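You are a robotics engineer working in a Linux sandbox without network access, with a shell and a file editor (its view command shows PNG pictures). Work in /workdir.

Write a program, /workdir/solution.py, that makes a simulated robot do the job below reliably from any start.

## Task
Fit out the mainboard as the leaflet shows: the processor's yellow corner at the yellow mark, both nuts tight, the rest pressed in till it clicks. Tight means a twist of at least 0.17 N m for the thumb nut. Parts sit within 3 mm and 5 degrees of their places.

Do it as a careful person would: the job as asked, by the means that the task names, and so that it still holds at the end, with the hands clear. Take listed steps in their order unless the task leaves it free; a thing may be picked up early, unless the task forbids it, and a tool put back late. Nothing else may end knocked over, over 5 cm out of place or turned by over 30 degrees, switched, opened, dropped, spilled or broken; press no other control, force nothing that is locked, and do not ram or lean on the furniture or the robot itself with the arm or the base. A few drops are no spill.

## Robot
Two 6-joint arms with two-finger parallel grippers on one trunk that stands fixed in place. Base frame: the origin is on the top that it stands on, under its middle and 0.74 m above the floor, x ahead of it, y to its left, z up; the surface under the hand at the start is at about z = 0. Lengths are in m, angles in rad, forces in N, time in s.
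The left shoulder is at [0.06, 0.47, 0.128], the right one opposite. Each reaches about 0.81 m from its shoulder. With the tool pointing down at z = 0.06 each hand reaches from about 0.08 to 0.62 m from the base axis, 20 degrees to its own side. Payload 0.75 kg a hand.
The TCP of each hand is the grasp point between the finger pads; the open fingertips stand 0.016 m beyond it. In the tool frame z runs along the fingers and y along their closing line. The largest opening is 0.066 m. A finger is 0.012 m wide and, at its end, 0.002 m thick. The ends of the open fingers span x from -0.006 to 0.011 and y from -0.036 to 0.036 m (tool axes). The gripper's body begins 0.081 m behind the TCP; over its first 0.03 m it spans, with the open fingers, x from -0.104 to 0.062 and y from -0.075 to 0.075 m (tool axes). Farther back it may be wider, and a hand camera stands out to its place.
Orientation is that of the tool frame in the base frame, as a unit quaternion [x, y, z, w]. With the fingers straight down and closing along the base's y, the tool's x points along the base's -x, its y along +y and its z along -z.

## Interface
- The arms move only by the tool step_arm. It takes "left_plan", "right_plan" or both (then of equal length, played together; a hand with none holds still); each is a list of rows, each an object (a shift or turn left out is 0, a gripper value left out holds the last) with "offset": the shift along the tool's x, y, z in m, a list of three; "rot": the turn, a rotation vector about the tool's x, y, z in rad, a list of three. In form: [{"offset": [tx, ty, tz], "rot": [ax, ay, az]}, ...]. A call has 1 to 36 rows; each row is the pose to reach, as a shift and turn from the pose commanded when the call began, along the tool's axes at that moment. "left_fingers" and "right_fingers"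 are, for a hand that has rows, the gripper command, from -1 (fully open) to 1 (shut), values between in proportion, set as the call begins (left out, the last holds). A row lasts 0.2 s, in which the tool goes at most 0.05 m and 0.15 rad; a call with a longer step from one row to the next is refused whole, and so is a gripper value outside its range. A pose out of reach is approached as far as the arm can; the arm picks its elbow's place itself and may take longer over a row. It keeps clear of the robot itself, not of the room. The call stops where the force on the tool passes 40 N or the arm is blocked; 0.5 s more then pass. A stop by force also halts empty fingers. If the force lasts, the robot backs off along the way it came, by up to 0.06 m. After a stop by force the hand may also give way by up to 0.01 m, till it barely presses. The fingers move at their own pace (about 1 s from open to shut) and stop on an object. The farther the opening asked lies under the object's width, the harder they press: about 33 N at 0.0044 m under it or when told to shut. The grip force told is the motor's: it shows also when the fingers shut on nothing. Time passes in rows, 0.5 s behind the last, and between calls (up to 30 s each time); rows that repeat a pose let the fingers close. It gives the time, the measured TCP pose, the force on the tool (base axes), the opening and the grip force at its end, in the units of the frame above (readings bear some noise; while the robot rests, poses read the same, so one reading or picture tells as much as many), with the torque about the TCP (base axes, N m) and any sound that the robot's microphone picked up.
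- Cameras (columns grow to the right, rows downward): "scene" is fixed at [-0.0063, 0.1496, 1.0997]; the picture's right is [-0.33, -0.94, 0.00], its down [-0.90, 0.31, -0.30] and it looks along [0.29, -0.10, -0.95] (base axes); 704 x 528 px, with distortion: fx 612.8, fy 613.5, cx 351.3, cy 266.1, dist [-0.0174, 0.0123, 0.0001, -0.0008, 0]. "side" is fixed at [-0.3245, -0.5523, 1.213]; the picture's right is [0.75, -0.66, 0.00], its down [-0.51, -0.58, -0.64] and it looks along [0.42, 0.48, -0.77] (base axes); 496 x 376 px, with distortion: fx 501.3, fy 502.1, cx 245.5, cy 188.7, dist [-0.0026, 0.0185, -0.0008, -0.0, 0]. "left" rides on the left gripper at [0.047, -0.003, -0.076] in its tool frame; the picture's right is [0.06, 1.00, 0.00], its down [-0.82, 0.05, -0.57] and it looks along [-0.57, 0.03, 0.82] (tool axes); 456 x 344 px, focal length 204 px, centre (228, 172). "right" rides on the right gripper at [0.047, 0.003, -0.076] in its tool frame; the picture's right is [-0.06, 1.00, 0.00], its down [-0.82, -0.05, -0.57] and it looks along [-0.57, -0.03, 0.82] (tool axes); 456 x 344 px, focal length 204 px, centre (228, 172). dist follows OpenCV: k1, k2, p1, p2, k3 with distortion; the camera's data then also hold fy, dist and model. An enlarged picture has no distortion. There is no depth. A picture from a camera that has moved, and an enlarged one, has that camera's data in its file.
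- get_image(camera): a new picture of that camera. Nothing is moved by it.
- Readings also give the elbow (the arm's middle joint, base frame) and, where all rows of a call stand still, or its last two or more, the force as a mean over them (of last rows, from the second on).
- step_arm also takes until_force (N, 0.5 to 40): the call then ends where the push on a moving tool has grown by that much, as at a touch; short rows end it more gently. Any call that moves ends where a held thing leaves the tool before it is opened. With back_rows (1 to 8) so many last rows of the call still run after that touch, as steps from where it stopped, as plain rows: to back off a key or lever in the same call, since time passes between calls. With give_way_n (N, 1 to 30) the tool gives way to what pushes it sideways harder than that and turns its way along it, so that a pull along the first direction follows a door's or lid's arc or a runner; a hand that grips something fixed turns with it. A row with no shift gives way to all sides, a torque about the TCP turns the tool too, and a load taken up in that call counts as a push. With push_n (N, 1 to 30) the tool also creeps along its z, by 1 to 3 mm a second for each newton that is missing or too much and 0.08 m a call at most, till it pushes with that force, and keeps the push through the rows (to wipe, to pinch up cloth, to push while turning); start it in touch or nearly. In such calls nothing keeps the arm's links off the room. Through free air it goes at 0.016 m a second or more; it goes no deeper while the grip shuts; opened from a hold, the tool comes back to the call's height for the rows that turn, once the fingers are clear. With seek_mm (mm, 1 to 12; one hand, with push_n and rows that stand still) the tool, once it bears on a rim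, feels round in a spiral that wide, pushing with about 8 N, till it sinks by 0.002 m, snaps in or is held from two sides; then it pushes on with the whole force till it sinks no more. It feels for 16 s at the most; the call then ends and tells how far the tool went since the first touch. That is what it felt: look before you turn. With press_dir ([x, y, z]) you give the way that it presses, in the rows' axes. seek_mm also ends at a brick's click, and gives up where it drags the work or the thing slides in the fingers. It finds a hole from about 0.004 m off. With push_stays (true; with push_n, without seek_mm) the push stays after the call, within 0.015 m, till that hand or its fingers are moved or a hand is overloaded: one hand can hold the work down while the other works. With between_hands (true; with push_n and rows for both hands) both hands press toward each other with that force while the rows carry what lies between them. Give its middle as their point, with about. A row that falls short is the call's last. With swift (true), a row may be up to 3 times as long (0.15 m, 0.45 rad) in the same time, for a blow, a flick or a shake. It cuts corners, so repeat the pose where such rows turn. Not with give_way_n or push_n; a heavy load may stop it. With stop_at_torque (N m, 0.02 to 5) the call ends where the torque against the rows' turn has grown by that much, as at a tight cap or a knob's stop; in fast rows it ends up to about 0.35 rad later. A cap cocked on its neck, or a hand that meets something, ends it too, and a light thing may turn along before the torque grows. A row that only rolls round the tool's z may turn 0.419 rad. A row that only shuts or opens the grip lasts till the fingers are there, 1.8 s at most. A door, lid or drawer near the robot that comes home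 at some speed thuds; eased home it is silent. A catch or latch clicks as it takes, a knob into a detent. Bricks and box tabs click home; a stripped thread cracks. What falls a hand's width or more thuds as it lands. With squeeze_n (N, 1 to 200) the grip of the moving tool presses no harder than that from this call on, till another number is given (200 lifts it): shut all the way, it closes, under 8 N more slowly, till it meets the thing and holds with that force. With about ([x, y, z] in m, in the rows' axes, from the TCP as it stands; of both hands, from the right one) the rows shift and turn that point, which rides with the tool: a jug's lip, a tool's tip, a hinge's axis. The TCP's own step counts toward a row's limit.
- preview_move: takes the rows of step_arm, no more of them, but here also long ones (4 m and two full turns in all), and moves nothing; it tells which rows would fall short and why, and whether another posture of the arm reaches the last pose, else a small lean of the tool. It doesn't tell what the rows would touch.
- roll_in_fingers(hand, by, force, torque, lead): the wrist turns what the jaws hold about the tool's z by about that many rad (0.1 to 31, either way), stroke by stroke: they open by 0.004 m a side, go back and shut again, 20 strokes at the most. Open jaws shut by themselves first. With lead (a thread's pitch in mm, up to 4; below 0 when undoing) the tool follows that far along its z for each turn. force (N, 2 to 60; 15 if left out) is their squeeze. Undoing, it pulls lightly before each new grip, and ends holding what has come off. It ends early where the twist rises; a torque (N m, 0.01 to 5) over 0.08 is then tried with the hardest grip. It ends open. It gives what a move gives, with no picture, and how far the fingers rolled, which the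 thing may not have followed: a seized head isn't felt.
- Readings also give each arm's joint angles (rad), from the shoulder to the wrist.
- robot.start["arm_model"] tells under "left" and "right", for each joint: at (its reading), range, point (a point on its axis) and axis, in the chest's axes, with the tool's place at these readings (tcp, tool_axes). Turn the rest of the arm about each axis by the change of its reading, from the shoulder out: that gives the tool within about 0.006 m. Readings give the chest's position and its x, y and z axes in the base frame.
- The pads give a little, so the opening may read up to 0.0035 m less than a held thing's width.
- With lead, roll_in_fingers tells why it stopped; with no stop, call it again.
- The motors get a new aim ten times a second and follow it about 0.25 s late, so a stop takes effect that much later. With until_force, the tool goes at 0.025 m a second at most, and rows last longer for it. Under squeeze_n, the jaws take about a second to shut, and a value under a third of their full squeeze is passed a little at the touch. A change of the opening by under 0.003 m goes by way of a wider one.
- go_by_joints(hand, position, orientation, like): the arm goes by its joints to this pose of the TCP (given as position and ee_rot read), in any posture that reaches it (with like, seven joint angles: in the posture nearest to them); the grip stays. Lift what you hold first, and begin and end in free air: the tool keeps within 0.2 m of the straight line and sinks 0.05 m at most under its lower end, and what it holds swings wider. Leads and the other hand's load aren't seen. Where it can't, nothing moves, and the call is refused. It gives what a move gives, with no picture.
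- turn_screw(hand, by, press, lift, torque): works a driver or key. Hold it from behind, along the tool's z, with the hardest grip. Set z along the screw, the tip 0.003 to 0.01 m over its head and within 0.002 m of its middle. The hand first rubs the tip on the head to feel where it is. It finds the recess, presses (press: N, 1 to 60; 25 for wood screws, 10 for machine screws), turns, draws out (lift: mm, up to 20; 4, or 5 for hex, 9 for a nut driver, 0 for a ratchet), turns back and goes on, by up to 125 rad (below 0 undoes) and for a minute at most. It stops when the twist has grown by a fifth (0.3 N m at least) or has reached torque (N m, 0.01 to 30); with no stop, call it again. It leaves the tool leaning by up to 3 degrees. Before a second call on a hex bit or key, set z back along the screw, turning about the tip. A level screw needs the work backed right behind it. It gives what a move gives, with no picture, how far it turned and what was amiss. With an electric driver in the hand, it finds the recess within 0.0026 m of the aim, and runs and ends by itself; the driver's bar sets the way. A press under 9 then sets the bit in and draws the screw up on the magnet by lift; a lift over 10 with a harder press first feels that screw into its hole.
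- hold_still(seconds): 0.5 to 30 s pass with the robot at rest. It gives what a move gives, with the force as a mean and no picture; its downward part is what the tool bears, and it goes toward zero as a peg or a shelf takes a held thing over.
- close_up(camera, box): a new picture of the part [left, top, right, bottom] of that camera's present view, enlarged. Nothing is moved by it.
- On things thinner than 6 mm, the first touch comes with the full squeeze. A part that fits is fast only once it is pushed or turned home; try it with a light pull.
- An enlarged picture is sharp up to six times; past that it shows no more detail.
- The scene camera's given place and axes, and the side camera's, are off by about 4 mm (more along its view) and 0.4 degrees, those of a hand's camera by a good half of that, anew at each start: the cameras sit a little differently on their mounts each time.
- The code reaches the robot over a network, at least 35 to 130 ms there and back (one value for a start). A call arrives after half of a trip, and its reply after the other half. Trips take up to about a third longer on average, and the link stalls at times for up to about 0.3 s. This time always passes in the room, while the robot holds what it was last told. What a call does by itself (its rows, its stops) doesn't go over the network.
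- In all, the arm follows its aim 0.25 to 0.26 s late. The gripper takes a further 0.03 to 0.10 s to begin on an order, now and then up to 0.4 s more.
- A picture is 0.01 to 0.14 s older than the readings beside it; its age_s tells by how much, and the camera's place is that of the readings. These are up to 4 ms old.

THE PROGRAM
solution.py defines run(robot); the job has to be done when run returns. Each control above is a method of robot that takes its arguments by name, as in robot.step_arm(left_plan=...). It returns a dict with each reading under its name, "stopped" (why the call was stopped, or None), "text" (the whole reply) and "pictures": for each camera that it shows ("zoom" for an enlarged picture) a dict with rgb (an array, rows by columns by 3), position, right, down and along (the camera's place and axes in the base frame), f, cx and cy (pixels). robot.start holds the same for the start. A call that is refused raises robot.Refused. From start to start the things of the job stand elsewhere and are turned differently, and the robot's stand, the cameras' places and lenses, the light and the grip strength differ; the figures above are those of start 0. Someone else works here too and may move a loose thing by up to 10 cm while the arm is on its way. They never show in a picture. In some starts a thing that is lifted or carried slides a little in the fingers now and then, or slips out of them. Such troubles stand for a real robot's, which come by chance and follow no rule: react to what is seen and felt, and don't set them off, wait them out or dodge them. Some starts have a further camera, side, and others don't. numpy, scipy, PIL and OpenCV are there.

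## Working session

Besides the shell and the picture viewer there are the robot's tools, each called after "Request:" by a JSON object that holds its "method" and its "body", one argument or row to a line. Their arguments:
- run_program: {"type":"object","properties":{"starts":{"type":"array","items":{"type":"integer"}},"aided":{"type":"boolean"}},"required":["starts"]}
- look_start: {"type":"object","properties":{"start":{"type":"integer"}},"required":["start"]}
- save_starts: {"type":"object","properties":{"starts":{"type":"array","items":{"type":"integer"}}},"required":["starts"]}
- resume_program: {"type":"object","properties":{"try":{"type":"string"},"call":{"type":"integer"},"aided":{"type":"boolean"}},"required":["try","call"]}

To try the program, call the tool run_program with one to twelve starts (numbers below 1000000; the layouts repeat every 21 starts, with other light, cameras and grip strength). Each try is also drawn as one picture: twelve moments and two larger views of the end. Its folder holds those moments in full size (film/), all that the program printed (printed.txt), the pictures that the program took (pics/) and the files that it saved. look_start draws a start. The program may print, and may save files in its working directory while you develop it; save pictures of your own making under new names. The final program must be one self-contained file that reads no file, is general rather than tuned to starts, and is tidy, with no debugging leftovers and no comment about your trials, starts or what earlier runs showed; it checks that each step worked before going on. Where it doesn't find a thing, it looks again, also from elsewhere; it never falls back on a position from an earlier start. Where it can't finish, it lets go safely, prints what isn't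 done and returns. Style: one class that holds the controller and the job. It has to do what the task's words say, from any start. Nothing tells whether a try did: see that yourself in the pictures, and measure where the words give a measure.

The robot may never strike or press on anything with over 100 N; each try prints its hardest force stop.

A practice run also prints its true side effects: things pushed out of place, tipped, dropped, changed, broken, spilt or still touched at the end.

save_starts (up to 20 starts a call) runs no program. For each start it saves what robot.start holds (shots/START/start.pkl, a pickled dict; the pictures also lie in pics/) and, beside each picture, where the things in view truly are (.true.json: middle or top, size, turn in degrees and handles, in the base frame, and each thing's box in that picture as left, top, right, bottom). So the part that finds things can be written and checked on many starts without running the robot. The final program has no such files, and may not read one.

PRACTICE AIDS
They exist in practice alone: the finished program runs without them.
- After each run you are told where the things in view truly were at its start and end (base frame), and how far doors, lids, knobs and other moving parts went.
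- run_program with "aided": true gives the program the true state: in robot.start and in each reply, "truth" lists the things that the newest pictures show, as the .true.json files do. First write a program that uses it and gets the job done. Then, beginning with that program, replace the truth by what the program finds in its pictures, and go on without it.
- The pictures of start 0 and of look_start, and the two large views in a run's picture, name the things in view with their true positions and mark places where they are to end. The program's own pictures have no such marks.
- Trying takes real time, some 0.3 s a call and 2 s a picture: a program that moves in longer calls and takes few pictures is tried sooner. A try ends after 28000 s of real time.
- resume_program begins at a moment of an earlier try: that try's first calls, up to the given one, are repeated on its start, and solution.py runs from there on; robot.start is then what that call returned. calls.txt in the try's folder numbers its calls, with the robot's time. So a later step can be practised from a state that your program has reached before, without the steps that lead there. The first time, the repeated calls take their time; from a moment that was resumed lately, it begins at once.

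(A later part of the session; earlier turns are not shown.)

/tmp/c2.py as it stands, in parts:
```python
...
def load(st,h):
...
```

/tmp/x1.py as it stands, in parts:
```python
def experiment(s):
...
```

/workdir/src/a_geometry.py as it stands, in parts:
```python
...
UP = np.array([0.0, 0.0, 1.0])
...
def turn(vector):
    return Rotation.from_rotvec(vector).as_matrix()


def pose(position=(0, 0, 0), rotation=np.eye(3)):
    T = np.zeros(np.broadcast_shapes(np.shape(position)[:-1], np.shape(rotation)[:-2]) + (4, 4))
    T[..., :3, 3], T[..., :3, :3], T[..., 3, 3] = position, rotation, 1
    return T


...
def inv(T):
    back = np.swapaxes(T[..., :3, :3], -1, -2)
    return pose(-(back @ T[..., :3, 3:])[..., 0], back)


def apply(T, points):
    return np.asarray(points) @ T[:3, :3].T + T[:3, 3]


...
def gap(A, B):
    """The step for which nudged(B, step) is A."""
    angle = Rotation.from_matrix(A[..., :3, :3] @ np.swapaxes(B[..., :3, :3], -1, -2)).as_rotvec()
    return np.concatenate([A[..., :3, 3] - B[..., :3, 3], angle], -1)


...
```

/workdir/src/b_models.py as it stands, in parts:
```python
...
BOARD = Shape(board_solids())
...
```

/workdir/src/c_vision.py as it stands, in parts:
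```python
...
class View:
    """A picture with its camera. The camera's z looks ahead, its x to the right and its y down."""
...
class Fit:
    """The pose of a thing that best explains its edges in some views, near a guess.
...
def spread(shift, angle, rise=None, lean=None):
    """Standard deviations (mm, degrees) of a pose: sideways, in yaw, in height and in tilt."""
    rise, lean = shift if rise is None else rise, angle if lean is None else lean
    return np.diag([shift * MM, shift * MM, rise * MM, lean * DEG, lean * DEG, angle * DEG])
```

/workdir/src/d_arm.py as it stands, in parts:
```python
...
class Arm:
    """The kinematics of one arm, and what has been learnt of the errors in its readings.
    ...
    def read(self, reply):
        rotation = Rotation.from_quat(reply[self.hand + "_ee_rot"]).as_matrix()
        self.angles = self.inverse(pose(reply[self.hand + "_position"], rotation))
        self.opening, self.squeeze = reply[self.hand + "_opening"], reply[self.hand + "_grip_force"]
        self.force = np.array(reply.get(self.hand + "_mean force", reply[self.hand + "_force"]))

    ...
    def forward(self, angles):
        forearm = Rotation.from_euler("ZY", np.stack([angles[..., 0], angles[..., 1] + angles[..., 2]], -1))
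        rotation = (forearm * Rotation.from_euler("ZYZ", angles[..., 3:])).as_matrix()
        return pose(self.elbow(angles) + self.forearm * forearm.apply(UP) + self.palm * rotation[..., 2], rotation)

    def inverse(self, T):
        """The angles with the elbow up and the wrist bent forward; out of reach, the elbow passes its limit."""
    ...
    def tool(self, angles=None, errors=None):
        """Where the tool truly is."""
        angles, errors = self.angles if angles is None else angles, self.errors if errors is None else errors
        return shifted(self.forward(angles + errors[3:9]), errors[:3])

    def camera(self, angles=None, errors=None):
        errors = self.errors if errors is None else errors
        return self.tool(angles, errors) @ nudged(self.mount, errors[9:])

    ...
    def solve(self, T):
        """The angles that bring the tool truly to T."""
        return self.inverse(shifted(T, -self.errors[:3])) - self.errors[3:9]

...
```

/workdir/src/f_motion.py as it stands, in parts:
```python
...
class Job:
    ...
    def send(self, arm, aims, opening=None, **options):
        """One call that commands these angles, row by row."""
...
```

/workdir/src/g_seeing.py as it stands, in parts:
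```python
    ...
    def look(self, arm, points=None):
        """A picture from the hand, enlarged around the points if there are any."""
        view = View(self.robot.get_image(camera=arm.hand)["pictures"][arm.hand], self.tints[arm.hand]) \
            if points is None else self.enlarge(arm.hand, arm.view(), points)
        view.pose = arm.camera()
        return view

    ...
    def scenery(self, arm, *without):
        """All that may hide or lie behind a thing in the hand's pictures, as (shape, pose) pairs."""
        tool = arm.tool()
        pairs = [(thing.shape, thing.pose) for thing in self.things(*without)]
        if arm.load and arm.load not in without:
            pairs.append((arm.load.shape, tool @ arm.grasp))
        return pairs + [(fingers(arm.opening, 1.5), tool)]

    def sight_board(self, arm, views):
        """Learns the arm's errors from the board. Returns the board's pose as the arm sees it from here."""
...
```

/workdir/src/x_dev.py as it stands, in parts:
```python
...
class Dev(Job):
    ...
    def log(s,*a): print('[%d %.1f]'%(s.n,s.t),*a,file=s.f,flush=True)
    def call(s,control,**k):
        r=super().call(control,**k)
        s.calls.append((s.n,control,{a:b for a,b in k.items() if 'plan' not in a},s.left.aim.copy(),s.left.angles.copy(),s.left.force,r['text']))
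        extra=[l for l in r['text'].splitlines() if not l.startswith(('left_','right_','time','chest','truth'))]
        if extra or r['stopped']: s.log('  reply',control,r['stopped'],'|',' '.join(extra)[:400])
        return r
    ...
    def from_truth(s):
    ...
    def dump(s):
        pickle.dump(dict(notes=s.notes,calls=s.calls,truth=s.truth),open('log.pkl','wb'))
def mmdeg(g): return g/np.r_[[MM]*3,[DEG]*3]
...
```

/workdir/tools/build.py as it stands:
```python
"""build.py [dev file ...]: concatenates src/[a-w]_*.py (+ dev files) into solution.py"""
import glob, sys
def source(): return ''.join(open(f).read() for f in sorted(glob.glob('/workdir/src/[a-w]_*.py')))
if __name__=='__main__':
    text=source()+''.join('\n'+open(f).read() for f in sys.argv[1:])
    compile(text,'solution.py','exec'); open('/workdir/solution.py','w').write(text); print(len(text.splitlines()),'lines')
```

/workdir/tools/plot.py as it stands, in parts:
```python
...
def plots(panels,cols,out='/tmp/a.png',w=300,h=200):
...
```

```bash
cd /workdir
cut -c1-150 runs/011_start0/log.txt | head -48; grep -A0 -E "fit|errors|reply" runs/011_start7/log.txt | cut -c1-170
```

```text
[0 0.0] /workdir/runs/011_start0 True
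[1 2.9]   reply step_arm None | left joints allow a turn about the tool's z of: [3.665, -2.269]
[3 2.9] fit 0 board score 0.70 count 1772 sd [0.13 0.07 0.23 0.28 0.28 0.08]
[4 10.2]   reply step_arm None | left joints allow a turn about the tool's z of: [2.269, -3.665]
[6 10.2] fit 1 board score 0.80 count 1960 sd [0.27 0.06 0.26 0.16 0.18 0.07]
[7 14.8]   reply step_arm None | left joints allow a turn about the tool's z of: [1.222, -4.712]
[9 14.8] fit 2 board score 0.72 count 2107 sd [0.18 0.1  0.22 0.16 0.13 0.1 ]
[10 18.2]   reply step_arm None | left joints allow a turn about the tool's z of: [0.524, -5.411]
[12 18.2] fit 3 board score 0.75 count 1797 sd [0.16 0.12 0.24 0.19 0.15 0.08]
[13 21.7]   reply step_arm None | left joints allow a turn about the tool's z of: [1.222, -4.712]
[15 21.7] fit 4 board score 0.73 count 1897 sd [0.09 0.09 0.24 0.28 0.24 0.07]
[16 29.6]   reply step_arm None | left joints allow a turn about the tool's z of: [2.618, -3.316]
[18 29.6] fit 5 board score 0.65 count 2416 sd [0.12 0.22 0.26 0.12 0.14 0.08]
[18 29.6] errors [  7.04  -1.68  -2.8  -12.22  -0.1    1.99  43.93  32.77  63.59  -0.74  -0.3    0.61  -2.04  -1.04   1.15]
[19 33.2]   reply step_arm None | left joints allow a turn about the tool's z of: [3.665, -2.443]
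[19 33.2] travel [-1.8  -0.2  -2.15  0.09 -0.15 -0.11]
[20 34.4]   reply step_arm None | left joints allow a turn about the tool's z of: [3.665, -2.269]
[20 34.4]    0 0 [-3.26  2.26 -2.64  0.34  0.89 -0.22] [ 1.57 -0.18  9.4  -8.31  5.44  8.  ]
[21 35.6]   reply step_arm None | left joints allow a turn about the tool's z of: [3.665, -2.443]
[21 35.6]    0 1 [ 0.68  0.5   0.67  0.23 -0.03 -0.32] [ 0.61  1.19 -3.95  3.2   5.43  5.19]
[22 36.8]   reply step_arm None | left joints allow a turn about the tool's z of: [3.665, -2.443]
[22 36.8]    0 2 [ 0.33 -0.31 -0.2  -0.12  0.02 -0.22] [ 0.92  0.77 -0.35 -1.62 -1.76  5.33]
[23 38.0]   reply step_arm None | left joints allow a turn about the tool's z of: [3.665, -2.443]
[23 38.0]    1 0 [-0.25  0.03  0.02  0.02  0.12  0.03] [ 0.24  0.37 -0.57 -1.37  1.77  0.09]
[24 39.2]   reply step_arm None | left joints allow a turn about the tool's z of: [3.665, -2.443]
[24 39.2]    1 1 [ 1.37 -0.2  -0.05  0.07 -0.37  0.26] [-0.61  1.33 -1.6   5.98 -2.95 -7.1 ]
[25 40.4]   reply step_arm None | left joints allow a turn about the tool's z of: [3.665, -2.443]
[25 40.4]    1 2 [-0.46  0.52 -2.08 -0.   -0.    0.24] [-0.02 -0.    7.3  -0.   -7.32 -4.27]
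[26 41.5]   reply step_arm None | left joints allow a turn about the tool's z of: [3.665, -2.443]
[26 41.5]    2 0 [-0.8   1.11 -0.41 -0.04  0.46 -0.26] [ 3.81 -0.8   2.49 -7.    3.09 10.7 ]
[27 42.7]   reply step_arm None | left joints allow a turn about the tool's z of: [3.665, -2.443]
[27 42.7]    2 1 [-1.02 -0.1   0.14  0.15  0.07 -0.25] [-2.64 -0.33 -0.05  0.85  3.09  1.36]
[28 43.9]   reply step_arm None | left joints allow a turn about the tool's z of: [3.665, -2.443]
[28 43.9]    2 2 [ 0.24 -1.13  0.18 -0.24 -0.23 -0.26] [-1.64 -0.62  0.19  0.24 -5.28  2.75]
[29 45.1]   reply step_arm None | left joints allow a turn about the tool's z of: [3.665, -2.443]
[29 45.1]    3 0 [-1.53  0.82 -1.12  0.38  0.13  0.33] [-3.05  0.25  3.62  2.95  2.62 -9.76]
[30 46.3]   reply step_arm None | left joints allow a turn about the tool's z of: [3.665, -2.443]
[30 46.3]    3 1 [-0.46 -1.09  0.52  0.03  0.06  0.33] [-2.62  1.65 -4.04 -0.44  3.46 -8.25]
[31 47.5]   reply step_arm None | left joints allow a turn about the tool's z of: [3.665, -2.443]
[31 47.5]    3 2 [ 0.01 -1.51  0.47 -0.23 -0.12 -0.26] [-2.09  0.29 -2.08 -1.09 -2.57  2.8 ]
[32 48.7]   reply step_arm None | left joints allow a turn about the tool's z of: [3.665, -2.443]
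[32 48.7]    4 0 [ 1.    0.04 -0.17  0.15  0.01 -0.2 ] [ 1.16  3.43 -4.07  1.78  2.76  3.93]
[33 49.9]   reply step_arm None | left joints allow a turn about the tool's z of: [3.665, -2.443]
[33 49.9]    4 1 [ 0.45 -1.26  1.73 -0.43 -0.03  0.03] [ 1.07 -1.97 -3.54 -4.92 -0.48  2.41]
[34 51.0]   reply step_arm None | left joints allow a turn about the tool's z of: [3.665, -2.443]
[34 51.0]    4 2 [ 0.29  0.14  0.39 -0.09 -0.08  0.03] [ 0.83 -1.48  0.61 -0.03 -1.23  0.39]
[35 52.2]   reply step_arm None | left joints allow a turn about the tool's z of: [3.665, -2.443]
[35 52.2]    5 0 [-0.69  1.24  0.43  0.18  0.22  0.05] [ 1.22 -1.72  0.78 -0.75  5.89  0.7 ]
[1 3.1]   reply step_arm None | left joints allow a turn about the tool's z of: [3.665, -2.443]
[3 3.1] fit 0 board score 0.74 count 1926 sd [0.1  0.07 0.21 0.23 0.26 0.08]
[4 11.6]   reply step_arm None | left joints allow a turn about the tool's z of: [1.222, -4.712]
[6 11.6] fit 1 board score 0.77 count 1892 sd [0.09 0.08 0.22 0.24 0.23 0.07]
[7 14.8]   reply step_arm None | left joints allow a turn about the tool's z of: [0.873, -5.061]
[9 14.8] fit 2 board score 0.77 count 2171 sd [0.09 0.29 0.34 0.16 0.19 0.1 ]
[10 16.5]   reply step_arm None | left hand out of reach, approached as far as the arm can: row 2 (row 2: the arm would meet the other arm; short by 0.021 m and 0.105 rad
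[12 16.5] fit 3 board score 0.77 count 2289 sd [0.08 0.28 0.32 0.16 0.18 0.1 ]
[13 18.2]   reply step_arm None | left hand out of reach, approached as far as the arm can: row 1 (row 1: the arm would meet the other arm; short by 0.022 m and 0.105 rad
[15 18.2] fit 4 board score 0.77 count 2292 sd [0.08 0.28 0.32 0.16 0.18 0.1 ]
[16 20.1]   reply step_arm None | left hand out of reach, approached as far as the arm can: row 1 (row 1: the arm would meet the other arm; short by 0.035 m and 0.0 rad) 
[17 22.6]   reply step_arm None | left hand out of reach, approached as far as the arm can: row 10 (row 10: joint 5 at its end (1 is at the shoulder); short by 0.006 m an
[19 22.6] fit 5 board score 0.72 count 2391 sd [0.08 0.22 0.28 0.19 0.25 0.12]
[19 22.6] errors [  0.35   0.77  -4.04   9.81  -0.23  -0.51 -24.77   5.58  48.71  -3.71   3.3   -1.43   3.39  -0.42   0.28]
[20 24.7]   reply step_arm None | left hand out of reach, approached as far as the arm can: row 3 (row 3: the arm would meet the other arm; short by 0.011 m and 0.087 rad
--
[21 25.5]   reply step_arm None | left hand out of reach, approached as far as the arm can: row 1 (row 1: the arm would meet the other arm; short by 0.007 m and 0.105 rad
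--
[22 26.4]   reply step_arm None | left hand out of reach, approached as far as the arm can: row 1 (row 1: the arm would meet the other arm; short by 0.008 m and 0.105 rad
--
[23 27.2]   reply step_arm None | left hand out of reach, approached as far as the arm can: row 1 (row 1: the arm would meet the other arm; short by 0.008 m and 0.105 rad
--
[24 28.0]   reply step_arm None | left hand out of reach, approached as far as the arm can: row 1 (row 1: the arm would meet the other arm; short by 0.008 m and 0.105 rad
--
[25 29.0]   reply step_arm None | left hand out of reach, approached as far as the arm can: row 1 (row 1: the arm would meet the other arm; short by 0.008 m and 0.105 rad
--
[26 29.8]   reply step_arm None | left hand out of reach, approached as far as the arm can: row 1 (row 1: the arm would meet the other arm; short by 0.008 m and 0.105 rad
--
[27 30.6]   reply step_arm None | left hand out of reach, approached as far as the arm can: row 1 (row 1: the arm would meet the other arm; short by 0.007 m and 0.105 rad
--
[28 31.4]   reply step_arm None | left hand out of reach, approached as far as the arm can: row 1 (row 1: the arm would meet the other arm; short by 0.008 m and 0.105 rad
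--
[29 32.2]   reply step_arm None | left hand out of reach, approached as far as the arm can: row 1 (row 1: the arm would meet the other arm; short by 0.009 m and 0.105 rad
--
[30 33.0]   reply step_arm None | left hand out of reach, approached as far as the arm can: row 1 (row 1: the arm would meet the other arm; short by 0.008 m and 0.105 rad
--
[31 33.8]   reply step_arm None | left hand out of reach, approached as far as the arm can: row 1 (row 1: the arm would meet the other arm; short by 0.008 m and 0.105 rad
--
[32 34.6]   reply step_arm None | left hand out of reach, approached as far as the arm can: row 1 (row 1: the arm would meet the other arm; short by 0.008 m and 0.105 rad
--
[33 35.4]   reply step_arm None | left hand out of reach, approached as far as the arm can: row 1 (row 1: the arm would meet the other arm; short by 0.008 m and 0.105 rad
--
[34 36.2]   reply step_arm None | left hand out of reach, approached as far as the arm can: row 1 (row 1: the arm would meet the other arm; short by 0.009 m and 0.105 rad
--
[35 37.0]   reply step_arm None | left hand out of reach, approached as far as the arm can: row 1 (row 1: the arm would meet the other arm; short by 0.008 m and 0.105 rad
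--
[36 37.8]   reply step_arm None | left hand out of reach, approached as far as the arm can: row 1 (row 1: the arm would meet the other arm; short by 0.009 m and 0.105 rad
--
[37 38.6]   reply step_arm None | left hand out of reach, approached as far as the arm can: row 1 (row 1: the arm would meet the other arm; short by 0.008 m and 0.105 rad
--
[38 39.4]   reply step_arm None | left hand out of reach, approached as far as the arm can: row 1 (row 1: the arm would meet the other arm; short by 0.01 m and 0.105 rad)
--
[39 40.2]   reply step_arm None | left hand out of reach, approached as far as the arm can: row 1 (row 1: the arm would meet the other arm; short by 0.008 m and 0.105 rad
--
[40 41.0]   reply step_arm None | left hand out of reach, approached as far as the arm can: row 1 (row 1: the arm would meet the other arm; short by 0.007 m and 0.105 rad
--
[41 41.8]   reply step_arm None | left hand out of reach, approached as far as the arm can: row 1 (row 1: the arm would meet the other arm; short by 0.007 m and 0.105 rad
--
[42 42.6]   reply step_arm None | left hand out of reach, approached as far as the arm can: row 1 (row 1: the arm would meet the other arm; short by 0.008 m and 0.105 rad
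--
[43 43.4]   reply step_arm None | left hand out of reach, approached as far as the arm can: row 1 (row 1: the arm would meet the other arm; short by 0.008 m and 0.105 rad
--
[44 44.2]   reply step_arm None | left hand out of reach, approached as far as the arm can: row 1 (row 1: the arm would meet the other arm; short by 0.008 m and 0.105 rad
--
[45 45.0]   reply step_arm None | left hand out of reach, approached as far as the arm can: row 1 (row 1: the arm would meet the other arm; short by 0.008 m and 0.105 rad
--
[46 45.8]   reply step_arm None | left hand out of reach, approached as far as the arm can: row 1 (row 1: the arm would meet the other arm; short by 0.008 m and 0.105 rad
--
[47 46.6]   reply step_arm None | left hand out of reach, approached as far as the arm can: row 1 (row 1: the arm would meet the other arm; short by 0.009 m and 0.105 rad
--
[48 47.4]   reply step_arm None | left hand out of reach, approached as far as the arm can: row 1 (row 1: the arm would meet the other arm; short by 0.008 m and 0.105 rad
--
[49 48.2]   reply step_arm None | left hand out of reach, approached as far as the arm can: row 1 (row 1: the arm would meet the other arm; short by 0.008 m and 0.105 rad
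--
[50 49.0]   reply step_arm None | left hand out of reach, approached as far as the arm can: row 1 (row 1: the arm would meet the other arm; short by 0.007 m and 0.105 rad
--
[51 49.8]   reply step_arm None | left hand out of reach, approached as far as the arm can: row 1 (row 1: the arm would meet the other arm; short by 0.008 m and 0.105 rad
--
[52 50.6]   reply step_arm None | left hand out of reach, approached as far as the arm can: row 1 (row 1: the arm would meet the other arm; short by 0.008 m and 0.105 rad
--
[53 51.4]   reply step_arm None | left hand out of reach, approached as far as the arm can: row 1 (row 1: the arm would meet the other arm; short by 0.008 m and 0.105 rad
--
[54 52.2]   reply step_arm None | left hand out of reach, approached as far as the arm can: row 1 (row 1: the arm would meet the other arm; short by 0.01 m and 0.105 rad)
--
[55 53.0]   reply step_arm None | left hand out of reach, approached as far as the arm can: row 1 (row 1: the arm would meet the other arm; short by 0.009 m and 0.105 rad
--
[56 53.8]   reply step_arm None | left hand out of reach, approached as far as the arm can: row 1 (row 1: the arm would meet the other arm; short by 0.008 m and 0.105 rad
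--
[57 54.6]   reply step_arm None | left hand out of reach, approached as far as the arm can: row 1 (row 1: the arm would meet the other arm; short by 0.008 m and 0.105 rad
--
[58 55.5]   reply step_arm None | left hand out of reach, approached as far as the arm can: row 1 (row 1: the arm would meet the other arm; short by 0.012 m and 0.105 rad
--
[59 56.5]   reply step_arm None | left hand out of reach, approached as far as the arm can: row 1 (row 1: the arm would meet the other arm; short by 0.008 m and 0.105 rad
--
[60 57.2]   reply step_arm None | left hand out of reach, approached as far as the arm can: row 1 (row 1: the arm would meet the other arm; short by 0.008 m and 0.105 rad
--
[61 58.2]   reply step_arm None | left hand out of reach, approached as far as the arm can: row 1 (row 1: the arm would meet the other arm; short by 0.007 m and 0.105 rad
--
[62 59.0]   reply step_arm None | left hand out of reach, approached as far as the arm can: row 1 (row 1: the arm would meet the other arm; short by 0.008 m and 0.105 rad
--
[63 59.8]   reply step_arm None | left hand out of reach, approached as far as the arm can: row 1 (row 1: the arm would meet the other arm; short by 0.007 m and 0.105 rad
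--
[64 60.6]   reply step_arm None | left hand out of reach, approached as far as the arm can: row 1 (row 1: the arm would meet the other arm; short by 0.009 m and 0.105 rad
--
[65 61.4]   reply step_arm None | left hand out of reach, approached as far as the arm can: row 1 (row 1: the arm would meet the other arm; short by 0.007 m and 0.105 rad
--
[66 62.2]   reply step_arm None | left hand out of reach, approached as far as the arm can: row 1 (row 1: the arm would meet the other arm; short by 0.008 m and 0.105 rad
--
[67 63.0]   reply step_arm None | left hand out of reach, approached as far as the arm can: row 1 (row 1: the arm would meet the other arm; short by 0.009 m and 0.105 rad
--
[68 63.8]   reply step_arm None | left hand out of reach, approached as far as the arm can: row 1 (row 1: the arm would meet the other arm; short by 0.008 m and 0.105 rad
--
[69 64.6]   reply step_arm None | left hand out of reach, approached as far as the arm can: row 1 (row 1: the arm would meet the other arm; short by 0.008 m and 0.105 rad
--
[70 65.4]   reply step_arm None | left hand out of reach, approached as far as the arm can: row 1 (row 1: the arm would meet the other arm; short by 0.008 m and 0.105 rad
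--
[71 66.2]   reply step_arm None | left hand out of reach, approached as far as the arm can: row 1 (row 1: the arm would meet the other arm; short by 0.01 m and 0.105 rad)
--
[72 67.0]   reply step_arm None | left hand out of reach, approached as far as the arm can: row 1 (row 1: the arm would meet the other arm; short by 0.008 m and 0.105 rad
--
[73 67.8]   reply step_arm None | left hand out of reach, approached as far as the arm can: row 1 (row 1: the arm would meet the other arm; short by 0.008 m and 0.105 rad
--
[74 68.6]   reply step_arm None | left hand out of reach, approached as far as the arm can: row 1 (row 1: the arm would meet the other arm; short by 0.008 m and 0.105 rad
--
[75 69.4]   reply step_arm None | left hand out of reach, approached as far as the arm can: row 1 (row 1: the arm would meet the other arm; short by 0.009 m and 0.105 rad
--
[76 70.2]   reply step_arm None | left hand out of reach, approached as far as the arm can: row 1 (row 1: the arm would meet the other arm; short by 0.008 m and 0.105 rad
```

```bash
cd /workdir; sed -i "s/('left_','right_','time','chest','truth')/('left_','right_','time','chest','truth','left joints allow','right joints allow')/" src/x_dev.py
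cat > /tmp/x1.py <<'E'
def experiment(s):
    s.from_truth(); a=s.left; out=[]
    T=pose((.29,.2,.13),turn(UP*-.7)@np.diag([-1.,1,-1]))
    r=s.call('go_by_joints',hand='left',position=list(T[:3,3]),orientation=list(Rotation.from_matrix(T[:3,:3]).as_quat())); a.aim=q0=a.inverse(T)
    seq=list(np.arange(0,30,1.5))+list(np.arange(30,-20,-1.5))+list(np.arange(-20,40,5))+list(np.arange(40,-30,-5))
    for d in seq:
        s.send(a,[q0+d*1e-3]*2); out.append(np.r_[d,(a.angles-q0)*1e3])
    o2=[]
    for rows in (1,3,6):
      for d in (0,2,4,6,8,10):
        s.send(a,[q0-.03]*2); s.send(a,list(np.linspace(q0-.03,q0+d*1e-3,rows+1)[1:])+[q0+d*1e-3]*2); o2.append(np.r_[rows,d,(a.angles-q0)*1e3-d])
    pickle.dump((np.array(out),np.array(o2)),open('h.pkl','wb'))
E
python3 tools/build.py src/x_dev.py /tmp/x1.py; cat tools/plot.py | head -20
```

```text
870 lines
import numpy as np, cv2
def plots(panels,cols,out='/tmp/a.png',w=300,h=200):
    ims=[]
    for title,series in panels:
        im=np.full((h,w,3),255,np.uint8); X=np.concatenate([s[0] for s in series]); Y=np.concatenate([s[1] for s in series])
        x0,x1,y0,y1=X.min(),X.max()+1e-9,Y.min(),Y.max()+1e-9
        for s,c in zip(series,[(200,0,0),(0,0,220),(0,150,0),(0,0,0),(200,0,200),(0,160,200)]*3):
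            pts=[(int(8+(x-x0)/(x1-x0)*(w-16)),int(h-8-(y-y0)/(y1-y0)*(h-36))) for x,y in zip(s[0],s[1])]
            for p in pts: cv2.circle(im,p,2,c,-1)
            if len(s)>2: cv2.polylines(im,[np.array(pts)],False,c)
        cv2.putText(im,title,(3,11),0,.4,(0,0,0)); cv2.putText(im,'x %.3g..%.3g y %.3g..%.3g'%(x0,x1,y0,y1),(3,23),0,.4,(0,0,0)); cv2.rectangle(im,(0,0),(w-1,h-1),(150,150,150)); ims.append(im)
    while len(ims)%cols: ims.append(ims[0]*0)
    cv2.imwrite(out,np.vstack([np.hstack(ims[i:i+cols]) for i in range(0,len(ims),cols)]))
```

Request:
{"method": "run_program", "body": {
  "starts": [0,3],
  "aided": true
}}

```text
start 0: the program ran to its end; ended at 129 s after 117 calls; force stops 0; side effects: none; picture: runs/012_start0/film.png
truly, at the start (base frame, m): mainboard test rig middle [0.294, 0.184, 0.026], turned -88.0 degrees; processor middle [0.292, 0.332, 0.017], turned -93.0 degrees; processor cooler middle [0.211, 0.444, 0.021], turned -27.0 degrees; thumb nut middle [0.429, 0.348, 0.008], turned 150.0 degrees; thumb nut middle [0.441, 0.222, 0.008], turned -19.0 degrees; cooler fan middle [0.077, 0.227, 0.008], turned -102.0 degrees; memory module middle [0.375, -0.025, 0.028], turned -98.0 degrees; memory module middle [0.369, -0.064, 0.028], turned -98.0 degrees; network card middle [0.11, -0.067, 0.006], turned -9.0 degrees; sound card middle [0.336, 0.05, 0.01], turned -10.0 degrees; chip heat sink middle [0.381, 0.411, 0.008], turned -124.0 degrees; boot stick middle [0.364, -0.1, 0.029], turned -98.0 degrees; beeper middle [0.209, 0.362, 0.007], turned 166.0 degrees; arcade stick case middle [0.28, -0.44, 0.026], turned -90.0 degrees; leaflet middle [0.579, -0.44, 0.133], turned -90.0 degrees; shaft sleeve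 middle [0.345, -0.25, 0.016], turned -90.0 degrees
truly, at the end (base frame, m): mainboard test rig middle [0.294, 0.184, 0.026], turned -88.0 degrees; processor middle [0.292, 0.332, 0.017], turned -93.0 degrees; processor cooler middle [0.211, 0.444, 0.021], turned -27.0 degrees; thumb nut middle [0.429, 0.348, 0.008], turned 150.0 degrees; thumb nut middle [0.441, 0.222, 0.008], turned -19.0 degrees; cooler fan middle [0.077, 0.227, 0.008], turned -102.0 degrees; memory module middle [0.375, -0.025, 0.028], turned -98.0 degrees; memory module middle [0.369, -0.064, 0.028], turned -98.0 degrees; network card middle [0.11, -0.067, 0.006], turned -9.0 degrees; sound card middle [0.336, 0.05, 0.01], turned -10.0 degrees; chip heat sink middle [0.381, 0.411, 0.008], turned -124.0 degrees; boot stick middle [0.364, -0.1, 0.029], turned -98.0 degrees; beeper middle [0.209, 0.362, 0.007], turned 166.0 degrees; arcade stick case middle [0.28, -0.44, 0.026], turned -90.0 degrees; leaflet middle [0.579, -0.44, 0.133], turned -90.0 degrees; leaflet middle [0.576, 0.236, 0.133], turned -89.0 degrees

start 3: the program ran to its end; ended at 126 s after 117 calls; force stops 0; side effects: none; picture: runs/012_start3/film.png
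truly, at the start (base frame, m): mainboard test rig middle [0.33, 0.17, 0.026], turned -90.0 degrees; processor middle [0.302, 0.313, 0.017], turned -83.0 degrees; processor cooler middle [0.422, 0.39, 0.021], turned -162.0 degrees; thumb nut middle [0.476, 0.238, 0.008], turned 64.0 degrees; thumb nut middle [0.349, 0.382, 0.008], turned -25.0 degrees; cooler fan middle [0.242, 0.461, 0.008], turned -138.0 degrees; memory module middle [0.41, -0.007, 0.028], turned -88.0 degrees; memory module middle [0.411, -0.047, 0.028], turned -88.0 degrees; network card middle [0.167, 0.196, 0.006], turned 171.0 degrees; sound card middle [0.152, 0.03, 0.006], turned 33.0 degrees; chip heat sink middle [0.134, 0.302, 0.008], turned 111.0 degrees; boot stick middle [0.413, -0.083, 0.029], turned -88.0 degrees; beeper middle [0.48, 0.167, 0.007], turned 155.0 degrees; card holder middle [0.381, -0.038, 0.008], turned -88.0 degrees; ball top middle [0.33, -0.175, 0.016], turned -90.0 degrees; small orange button middle [0.395, -0.185, 0.015], turned -90.0 degrees
truly, at the end (base frame, m): mainboard test rig middle [0.33, 0.17, 0.026], turned -90.0 degrees; processor middle [0.302, 0.313, 0.017], turned -83.0 degrees; processor cooler middle [0.422, 0.39, 0.021], turned -162.0 degrees; thumb nut middle [0.476, 0.238, 0.008], turned 64.0 degrees; thumb nut middle [0.349, 0.382, 0.008], turned -25.0 degrees; cooler fan middle [0.242, 0.461, 0.008], turned -138.0 degrees; memory module middle [0.41, -0.007, 0.028], turned -88.0 degrees; memory module middle [0.411, -0.047, 0.028], turned -88.0 degrees; network card middle [0.167, 0.196, 0.006], turned 171.0 degrees; sound card middle [0.152, 0.03, 0.006], turned 33.0 degrees; chip heat sink middle [0.134, 0.302, 0.008], turned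 111.0 degrees; boot stick middle [0.413, -0.083, 0.029], turned -88.0 degrees; beeper middle [0.48, 0.167, 0.007], turned 155.0 degrees; processor rest middle [0.302, 0.313, 0.007], turned -83.0 degrees; card holder middle [0.381, -0.038, 0.008], turned -88.0 degrees; ball top middle [0.33, -0.175, 0.016], turned -90.0 degrees
```

```bash
cd /workdir; cat > /tmp/q.py <<'E'
import pickle,numpy as np,sys; sys.path.insert(0,'tools')
from plot import plots
np.set_printoptions(precision=1,suppress=True,linewidth=200)
P=[]
D=[pickle.load(open(f'runs/012_start{s}/h.pkl','rb')) for s in(0,3)]
for o,o2 in D:
    for j in range(6): P.append((f'j{j+1}',[(np.arange(len(o)),o[:,j+1]-o[:,0],1)]))
plots(P,3,w=400,h=190)
print(np.c_[D[0][1],D[1][1][:,2:]])
E
python3 /tmp/q.py
```

```text
[[  1.    0.   -3.4   6.3   2.7  -0.3  -4.5  -2.9  -7.8   0.8   8.9  -0.3  -5.2 -11.7]
 [  1.    2.    3.6   7.9  -0.6  -6.3  -1.9   2.9   0.6   4.   -0.3  -4.5   2.7   1.9]
 [  1.    4.   -2.    2.8   7.3  -2.9  -7.7  -4.5  -1.3   6.2  -5.4  -2.1   4.3  -4. ]
 [  1.    6.   -4.7   1.7   0.7   1.4  -0.4  -6.6  -3.1   8.6  -4.1  -4.2  -1.   -1.3]
 [  1.    8.   -4.8   2.    0.9  -5.4  -2.6  -5.2 -10.   11.4  -7.1  -0.1  -1.  -12.1]
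 [  1.   10.   -4.8   8.4  -8.   -3.1   3.1  -6.5  -7.2  11.4  -6.8  -2.4   1.6  -9.2]
 [  3.    0.   -5.    6.6  -0.1  -0.3  -2.   -7.   -5.4   6.6   1.7   1.6  -2.8  -1.7]
 [  3.    2.   -4.7   3.5   2.8  -1.7  -0.6  -6.9  -6.2   3.3   5.1   0.3  -6.2  -9. ]
 [  3.    4.   -2.8   3.9   1.4  -2.9  -2.9  -0.9  -4.2   0.6   4.   -4.7  -3.3  -3.5]
 [  3.    6.   -4.5   7.9   0.1  -3.5  -1.7  -3.   -5.8   3.1   8.6  -0.6  -6.1  -5.3]
 [  3.    8.   -6.3   4.    2.6  -4.7  -3.6  -5.   -6.8   5.7   6.    2.7  -4.7  -5.5]
 [  3.   10.   -7.5   9.7  -2.9  -4.3  -1.6  -8.9  -5.7   4.    3.9  -0.3  -5.3  -6.6]
 [  6.    0.   -5.8   0.9   7.   -0.3  -3.4  -3.4  -7.3   5.    2.5  -0.3  -3.1  -9.3]
 [  6.    2.   -6.5   7.    1.3   1.2  -3.3  -3.3  -7.   -0.9   7.2   0.4  -4.1  -7.3]
 [  6.    4.   -2.8   4.1   0.8  -4.9   1.   -0.2  -9.    7.4  -0.1   1.5  -0.1 -12.9]
 [  6.    6.   -5.2   4.9  -1.4   1.2   3.1  -5.2  -6.2  -0.5   8.4  -4.3  -4.4   0. ]
 [  6.    8.   -3.3   3.8   2.2  -4.6  -3.   -3.9  -6.5   3.6   6.3  -3.9  -4.2  -7.4]
 [  6.   10.   -4.    3.7   4.   -3.1  -4.2  -4.   -7.6   3.5   5.   -2.3  -2.3  -5.3]]
```

View /tmp/a.png

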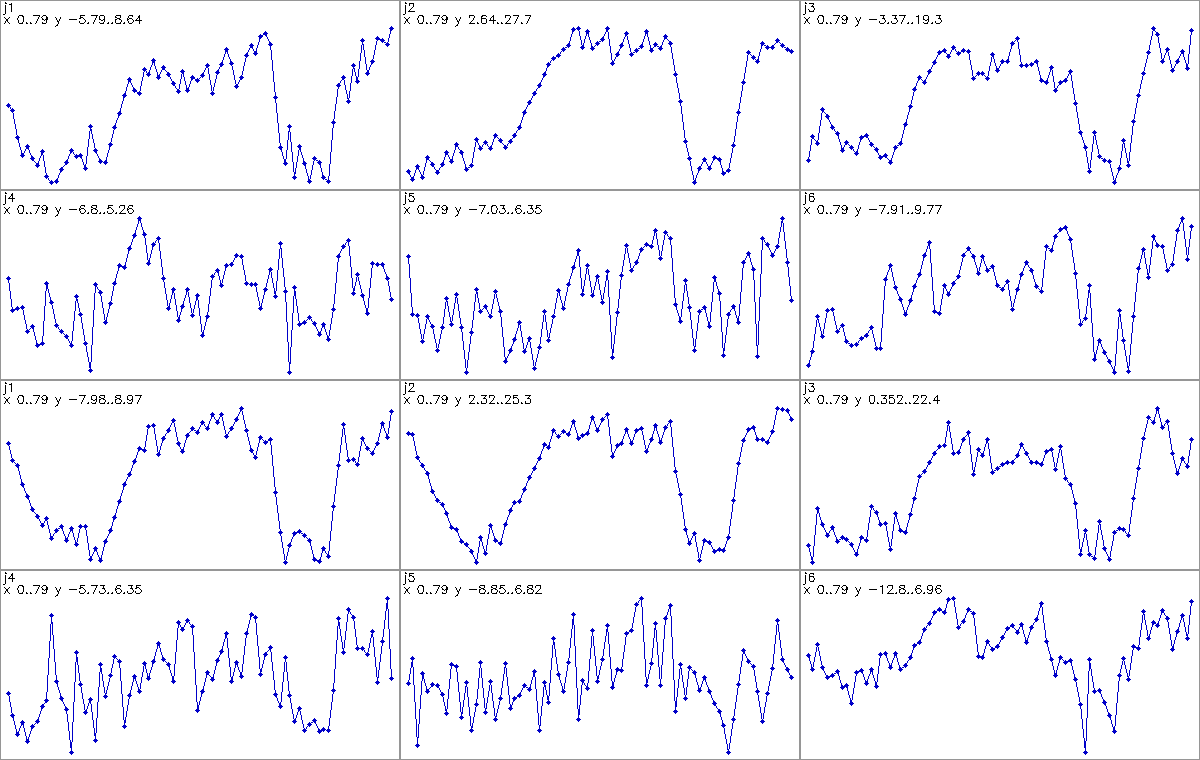

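```bash
cd /workdir; cat > /tmp/x1.py <<'E'
def experiment(s):
    s.from_truth(); a=s.left; out=[]
    T=pose((.29,.2,.10),turn(UP*-.7)@np.diag([-1.,1,-1]))
    r=s.call('go_by_joints',hand='left',position=list(T[:3,3]),orientation=list(Rotation.from_matrix(T[:3,:3]).as_quat())); a.aim=q0=a.inverse(T)
    B=s.sight_board(a,[s.look(a)])
    seq=[0]*4+list(np.arange(0,30,2))+[28]*5+[None]*3
    for d in seq:
        if d is None: s.call('hold_still',seconds=1)
        else: s.send(a,[q0+d*1e-3]*2)
        v=[s.look(a),s.look(a,apply(B,BOARD.corners*.5))]
        f=Fit(v,BOARD,B,spread(3,1.5),s.scenery(a,s.board),200); f=Fit(v,BOARD,f.pose,spread(1,.5),s.scenery(a,s.board),0)
        cam=B@inv(f.pose)@a.camera(); q=a.solve(cam@inv(a.camera())@a.tool())
        s.log(d,'read',np.round((a.angles-q0)*1e3,1),'seen-read',np.round((q-a.angles)*1e3,1),'board',np.round(mmdeg(gap(f.pose,B))[:3],1))
E
python3 tools/build.py src/x_dev.py /tmp/x1.py
```

```text
871 lines
```

Request:
{"method": "run_program", "body": {
  "starts": [0],
  "aided": true
}}

```text
start 0: the program ran to its end; ended at 49 s after 83 calls; force stops 0; side effects: none; picture: runs/013_start0/film.png
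truly, at the start (base frame, m): mainboard test rig middle [0.294, 0.184, 0.026], turned -88.0 degrees; processor middle [0.292, 0.332, 0.017], turned -93.0 degrees; processor cooler middle [0.211, 0.444, 0.021], turned -27.0 degrees; thumb nut middle [0.429, 0.348, 0.008], turned 150.0 degrees; thumb nut middle [0.441, 0.222, 0.008], turned -19.0 degrees; cooler fan middle [0.077, 0.227, 0.008], turned -102.0 degrees; memory module middle [0.375, -0.025, 0.028], turned -98.0 degrees; memory module middle [0.369, -0.064, 0.028], turned -98.0 degrees; network card middle [0.11, -0.067, 0.006], turned -9.0 degrees; sound card middle [0.336, 0.05, 0.01], turned -10.0 degrees; chip heat sink middle [0.381, 0.411, 0.008], turned -124.0 degrees; boot stick middle [0.364, -0.1, 0.029], turned -98.0 degrees; beeper middle [0.209, 0.362, 0.007], turned 166.0 degrees; arcade stick case middle [0.28, -0.44, 0.026], turned -90.0 degrees; leaflet middle [0.579, -0.44, 0.133], turned -90.0 degrees; shaft sleeve middle [0.345, -0.25, 0.016], turned -90.0 degrees
truly, at the end (base frame, m): mainboard test rig middle [0.294, 0.184, 0.026], turned -88.0 degrees; processor middle [0.292, 0.332, 0.017], turned -93.0 degrees; processor cooler middle [0.211, 0.444, 0.021], turned -27.0 degrees; thumb nut middle [0.429, 0.348, 0.008], turned 150.0 degrees; thumb nut middle [0.441, 0.222, 0.008], turned -19.0 degrees; cooler fan middle [0.077, 0.227, 0.008], turned -102.0 degrees; memory module middle [0.375, -0.025, 0.028], turned -98.0 degrees; memory module middle [0.369, -0.064, 0.028], turned -98.0 degrees; network card middle [0.11, -0.067, 0.006], turned -9.0 degrees; sound card middle [0.336, 0.05, 0.01], turned -10.0 degrees; chip heat sink middle [0.381, 0.411, 0.008], turned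 -124.0 degrees; boot stick middle [0.364, -0.1, 0.029], turned -98.0 degrees; beeper middle [0.209, 0.362, 0.007], turned 166.0 degrees; processor rest middle [0.292, 0.332, 0.007], turned -93.0 degrees; arcade stick case middle [0.28, -0.44, 0.026], turned -90.0 degrees; leaflet middle [0.579, -0.44, 0.133], turned -90.0 degrees
```

```bash
cd /workdir; cut -c1-170 runs/013_start0/log.txt | head -40
```

```text
[2 1.8] fit 0 board score 0.71 count 981 sd [0.08 0.12 0.2  0.2  0.17 0.09]
[5 3.5] 0 read [ 0.7  5.2 -0.5  1.4  5.2 -5.8] seen-read [-0.5 -1.5  2.4  1.3 -3.1 -1.2] board [-0.2 -0.   0.1]
[8 5.1] 0 read [ 0.6  4.8  1.2  1.4  4.  -5.8] seen-read [-0.8 -0.6  1.4  1.7 -1.8 -1.4] board [-0.1 -0.1  0.2]
[11 6.8] 0 read [ 0.9  4.3  2.9  1.4  2.7 -5.5] seen-read [-1.4  0.3  0.2  1.7 -0.6 -1.5] board [-0.   0.1  0.2]
[14 8.5] 0 read [ 1.1  4.1  4.3  1.4  1.6 -5.4] seen-read [-1.8  1.  -0.9  1.9  0.9 -1.9] board [0.1 0.1 0.1]
[17 10.2] 0 read [ 1.1  3.9  5.2  1.4  0.8 -5.4] seen-read [-1.7  1.4 -1.2  1.8  1.5 -1.3] board [ 0.2 -0.   0.2]
[20 11.9] 2 read [ 1.1  6.3  5.1  1.4 -1.4 -1.6] seen-read [-1.5  0.2 -0.1  1.5 -0.2 -1.6] board [0.  0.2 0.1]
[23 13.6] 4 read [ 1.2 10.4  4.2  0.9  4.3 -1.3] seen-read [-1.7 -0.4  1.1  2.2 -1.7 -2.2] board [-0.   0.1  0.2]
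[26 15.2] 6 read [ 2.  13.   9.4  2.7  1.9  7.6] seen-read [-1.7  0.2 -0.4  2.  -0.  -1.6] board [-0.1  0.2 -0. ]
[29 16.9] 8 read [ 6.1 13.8 10.9  1.5  5.7 12.3] seen-read [-3.   1.2 -0.4  3.5 -0.4 -4. ] board [-0.1  0.2  0.4]
[32 18.6] 10 read [ 5.4 14.6 16.3  5.4  1.6  9.9] seen-read [-2.5  1.1 -1.   2.8  0.9 -2.3] board [0.1 0.1 0.2]
[35 20.4] 12 read [ 6.2 18.5 17.   9.9  6.1 10.6] seen-read [-0.9  1.2 -1.   0.5  0.8 -0.2] board [0.1 0.1 0.2]
[38 22.0] 14 read [ 9.3 22.6 16.8 11.6 12.1 15.6] seen-read [-1.7  0.3  0.1  1.2 -0.8 -2.3] board [0.1 0.3 0.2]
[41 23.6] 16 read [ 9.7 22.9 17.8 14.7  9.9 16.6] seen-read [-2.6  0.7 -0.9  2.2  1.6 -4. ] board [0.3 0.1 0.1]
[44 25.3] 18 read [14.7 23.7 19.7 12.7 15.1 22.5] seen-read [-3.3  0.9 -0.1  3.5 -0.2 -4.9] board [0.1 0.2 0.3]
[47 26.9] 20 read [19.  29.4 18.9 15.6 18.3 25.5] seen-read [-2.9 -0.5  0.8  0.8 -0.9 -3.6] board [0.5 0.5 0. ]
[50 28.6] 22 read [18.5 31.7 21.4 21.2 25.4 25.2] seen-read [-2.3  1.7 -1.   1.9  0.8 -3.4] board [0.1 0.2 0.4]
[53 30.2] 24 read [20.5 32.4 22.4 21.3 23.7 25.3] seen-read [-2.6  1.2 -0.6  2.1  0.2 -3.4] board [0.2 0.3 0.3]
[56 31.9] 26 read [24.6 34.  25.  21.5 23.9 29.2] seen-read [-2.6  1.1 -0.2  1.5  0.6 -3.8] board [0.4 0.2 0.3]
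[59 33.5] 28 read [26.1 36.8 28.3 23.5 23.1 29.8] seen-read [-3.3  1.9 -1.8  2.2  2.8 -4. ] board [0.5 0.2 0.2]
[62 35.2] 28 read [27.2 38.4 27.5 24.5 25.  30.4] seen-read [-4.1  0.6 -0.3  3.9  0.7 -4.6] board [0.3 0.2 0.2]
[65 36.9] 28 read [27.1 37.5 29.5 24.5 23.9 30.3] seen-read [-3.9  1.9 -1.6  4.1  1.7 -4.7] board [0.2 0.2 0.3]
[68 38.5] 28 read [25.3 38.3 29.3 28.1 25.2 27. ] seen-read [-1.8  1.  -0.5  0.4 -0.  -1. ] board [0.3 0.4 0.2]
[71 40.1] 28 read [25.7 38.4 30.4 28.2 24.1 27.3] seen-read [-2.   1.3 -1.1  0.6  1.1 -1.4] board [0.4 0.3 0.2]
[74 41.8] 28 read [25.9 38.7 30.3 28.2 23.8 27.5] seen-read [-1.9  1.1 -0.3  0.5  1.1 -1.4] board [0.6 0.1 0.3]
[77 44.0] None read [26.7 39.3 30.4 27.3 24.9 28.8] seen-read [-2.7  0.9  0.1  1.8  0.1 -2.9] board [0.4 0.2 0.4]
[80 46.2] None read [27.1 39.2 31.3 27.3 24.1 29.1] seen-read [-2.7  1.1 -0.1  1.6  0.6 -2.8] board [0.5 0.1 0.4]
[83 48.5] None read [28.  39.3 32.  26.4 25.  30.3] seen-read [-3.3  1.3 -0.5  2.5  0.1 -4. ] board [0.3 0.4 0.4]
```

```bash
cd /workdir
cat > /tmp/q.py <<'E'
exec(open('tools/lib.py').read())
import re
st,t,shots=pickle.load(open('runs/010_start0/shots.pkl','rb'))
for h in('left','right'):
    a=Arm(h,st); D=[]
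    m=st['arm_model'][h]; k=[i for i,r in enumerate(m['range']) if r[1]>r[0]]
    for x in shots:
        if x['h']!=h: continue
        a.read(x['r']); q=np.array(x['r'][h+'_joint angles'])[k]; sg=np.array([-1,1,1,-1,1,-1]) if h=='left' else 1
        qc=a.inverse(View(x['pics'][0]).pose@inv(a.mount))
        D.append(np.r_[q*sg-a.angles,q*sg-qc,a.angles-qc])
    D=np.array(D)*1e3; print(D.mean(0)); print(D.std(0))
E
python3 /tmp/q.py
```

```text
[-0.32  0.55 -0.27 -0.38  0.17  0.68 -0.88  0.54  0.27 -0.76 -1.52  1.   -0.56 -0.01  0.54 -0.38 -1.69  0.32]
[0.88 0.94 1.18 0.97 0.99 1.08 2.03 1.65 1.57 0.79 1.68 1.57 1.85 1.74 1.79 0.83 1.84 1.82]
[-0.2  -0.6   1.24  0.15 -0.45 -0.99  1.76  0.81 -2.04 -0.45  1.18  2.34  1.95  1.41 -3.28 -0.6   1.63  3.34]
[0.6  1.09 1.92 1.37 1.67 1.29 2.74 3.64 7.22 3.15 4.58 3.77 2.5  3.67 7.11 2.42 4.24 3.5 ]
```

```bash
cd /workdir; cat > /tmp/q.py <<'E'
exec(open('tools/lib.py').read())
for stn in (0,7):
  st,t,shots=pickle.load(open(f'runs/010_start{stn}/shots.pkl','rb'))
  for h in('left','right'):
    a=Arm(h,st); D=[]
    m=st['arm_model'][h]; k=[i for i,r in enumerate(m['range']) if r[1]>r[0]]
    for x in shots:
        if x['h']!=h: continue
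        a.read(x['r']); q=np.array(x['r'][h+'_joint angles'])[k]; sg=np.array([-1,1,1,-1,1,-1]) if h=='left' else 1
        P=a.forward(a.angles); J=a.forward(q*sg); C=View(x['pics'][0]).pose@inv(a.mount)
        D.append(np.r_[gap(inv(P)@J,np.eye(4)),gap(inv(P)@C,np.eye(4)),gap(inv(J)@C,np.eye(4))])
    D=np.array(D)*1e3; print(D.mean(0)); print(D.std(0))
E
python3 /tmp/q.py
```

```text
[-0.02 -0.11  0.13  0.09  0.67  0.8  -0.21 -0.15 -0.23 -0.77  0.52 -0.6  -0.2  -0.04 -0.35 -0.86 -0.15 -1.4 ]
[0.23 0.27 0.27 1.01 0.98 0.87 0.41 0.39 0.26 0.98 0.78 0.81 0.48 0.49 0.34 0.88 0.76 0.96]
[ 0.06 -0.05  0.03  0.13  0.76 -0.81  1.26  0.42 -0.03  0.3  -1.25 -0.93  1.2   0.48 -0.06  0.17 -2.01 -0.12]
[0.25 0.33 0.29 1.09 0.81 1.18 0.83 0.51 0.27 0.94 0.91 0.66 0.84 0.52 0.36 1.01 0.84 0.89]
[ 0.03 -0.05 -0.17 -0.03  0.55  0.77 -0.38  0.13  0.32  1.07 -0.33 -0.01 -0.41  0.18  0.49  1.1  -0.88 -0.77]
[0.27 0.23 0.28 1.23 1.1  1.14 0.3  0.51 0.19 1.23 0.95 0.79 0.39 0.55 0.29 1.22 1.03 0.94]
[-0.01  0.07 -0.07 -0.09  0.75 -0.79  0.16 -0.87  0.41  0.48 -1.85  0.56  0.17 -0.94  0.48  0.57 -2.6   1.36]
[0.31 0.24 0.29 0.96 1.04 1.13 0.49 0.74 0.18 1.24 1.5  0.63 0.55 0.68 0.28 0.88 1.57 0.95]
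```

```bash
cd /workdir; cat > /tmp/q.py <<'E'
exec(open('tools/lib.py').read())
for h in('left','right'):
    M=[]
    for i in range(20):
        st=pickle.load(open(f'shots/{i}/start.pkl','rb')); a=Arm(h,st); M.append(gap(a.mount,np.eye(4))*1e3)
    print(h,np.mean(M,0),np.std(M,0))
for stn in (0,7):
  st,t,shots=pickle.load(open(f'runs/010_start{stn}/shots.pkl','rb'))
  for h in('left','right'):
    a=Arm(h,st); D=[]; print('start',gap(a.mount,np.eye(4))*1e3)
    for x in shots:
        if x['h']!=h: continue
        a.read(x['r']); D.append(np.r_[gap(inv(a.forward(a.angles))@View(x['pics'][0]).pose,np.eye(4))*1e3,gap(View(x['pics'][1]).pose,View(x['pics'][0]).pose)[:3]*1e3])
    print('  run',np.mean(D,0),np.std(D,0))
E
python3 /tmp/q.py
```

```text
left [  46.97   -2.8   -75.26 -490.31 -461.4  1459.95] [0.59 0.63 0.19 1.16 1.2  1.31]
right [  47.12    2.75  -75.47 -469.06 -497.5  1574.59] [0.76 0.82 0.18 1.16 1.29 1.3 ]
start [  47.66   -2.15  -75.15 -489.2  -462.88 1461.52]
  run [  47.4    -2.38  -75.4  -489.52 -461.74 1461.26    0.     -0.     -0.  ] [0.42 0.36 0.26 0.97 0.95 0.88 0.04 0.02 0.04]
start [  45.85    2.21  -75.59 -467.39 -497.55 1577.2 ]
  run [  47.21    2.61  -75.57 -468.35 -498.45 1576.     -0.     -0.      0.  ] [0.8  0.5  0.27 1.16 0.85 0.76 0.02 0.03 0.06]
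start [  48.25   -3.39  -75.06 -490.26 -459.59 1459.23]
  run [  47.89   -3.18  -74.73 -489.65 -460.61 1458.86   -0.      0.      0.  ] [0.3  0.45 0.2  1.19 1.25 0.83 0.03 0.   0.03]
start [  46.61    3.66  -75.65 -467.93 -495.77 1574.57]
  run [  46.91    2.85  -75.15 -468.96 -497.72 1574.65   -0.      0.     -0.  ] [0.48 0.74 0.18 1.61 1.48 0.73 0.02 0.   0.03]
```

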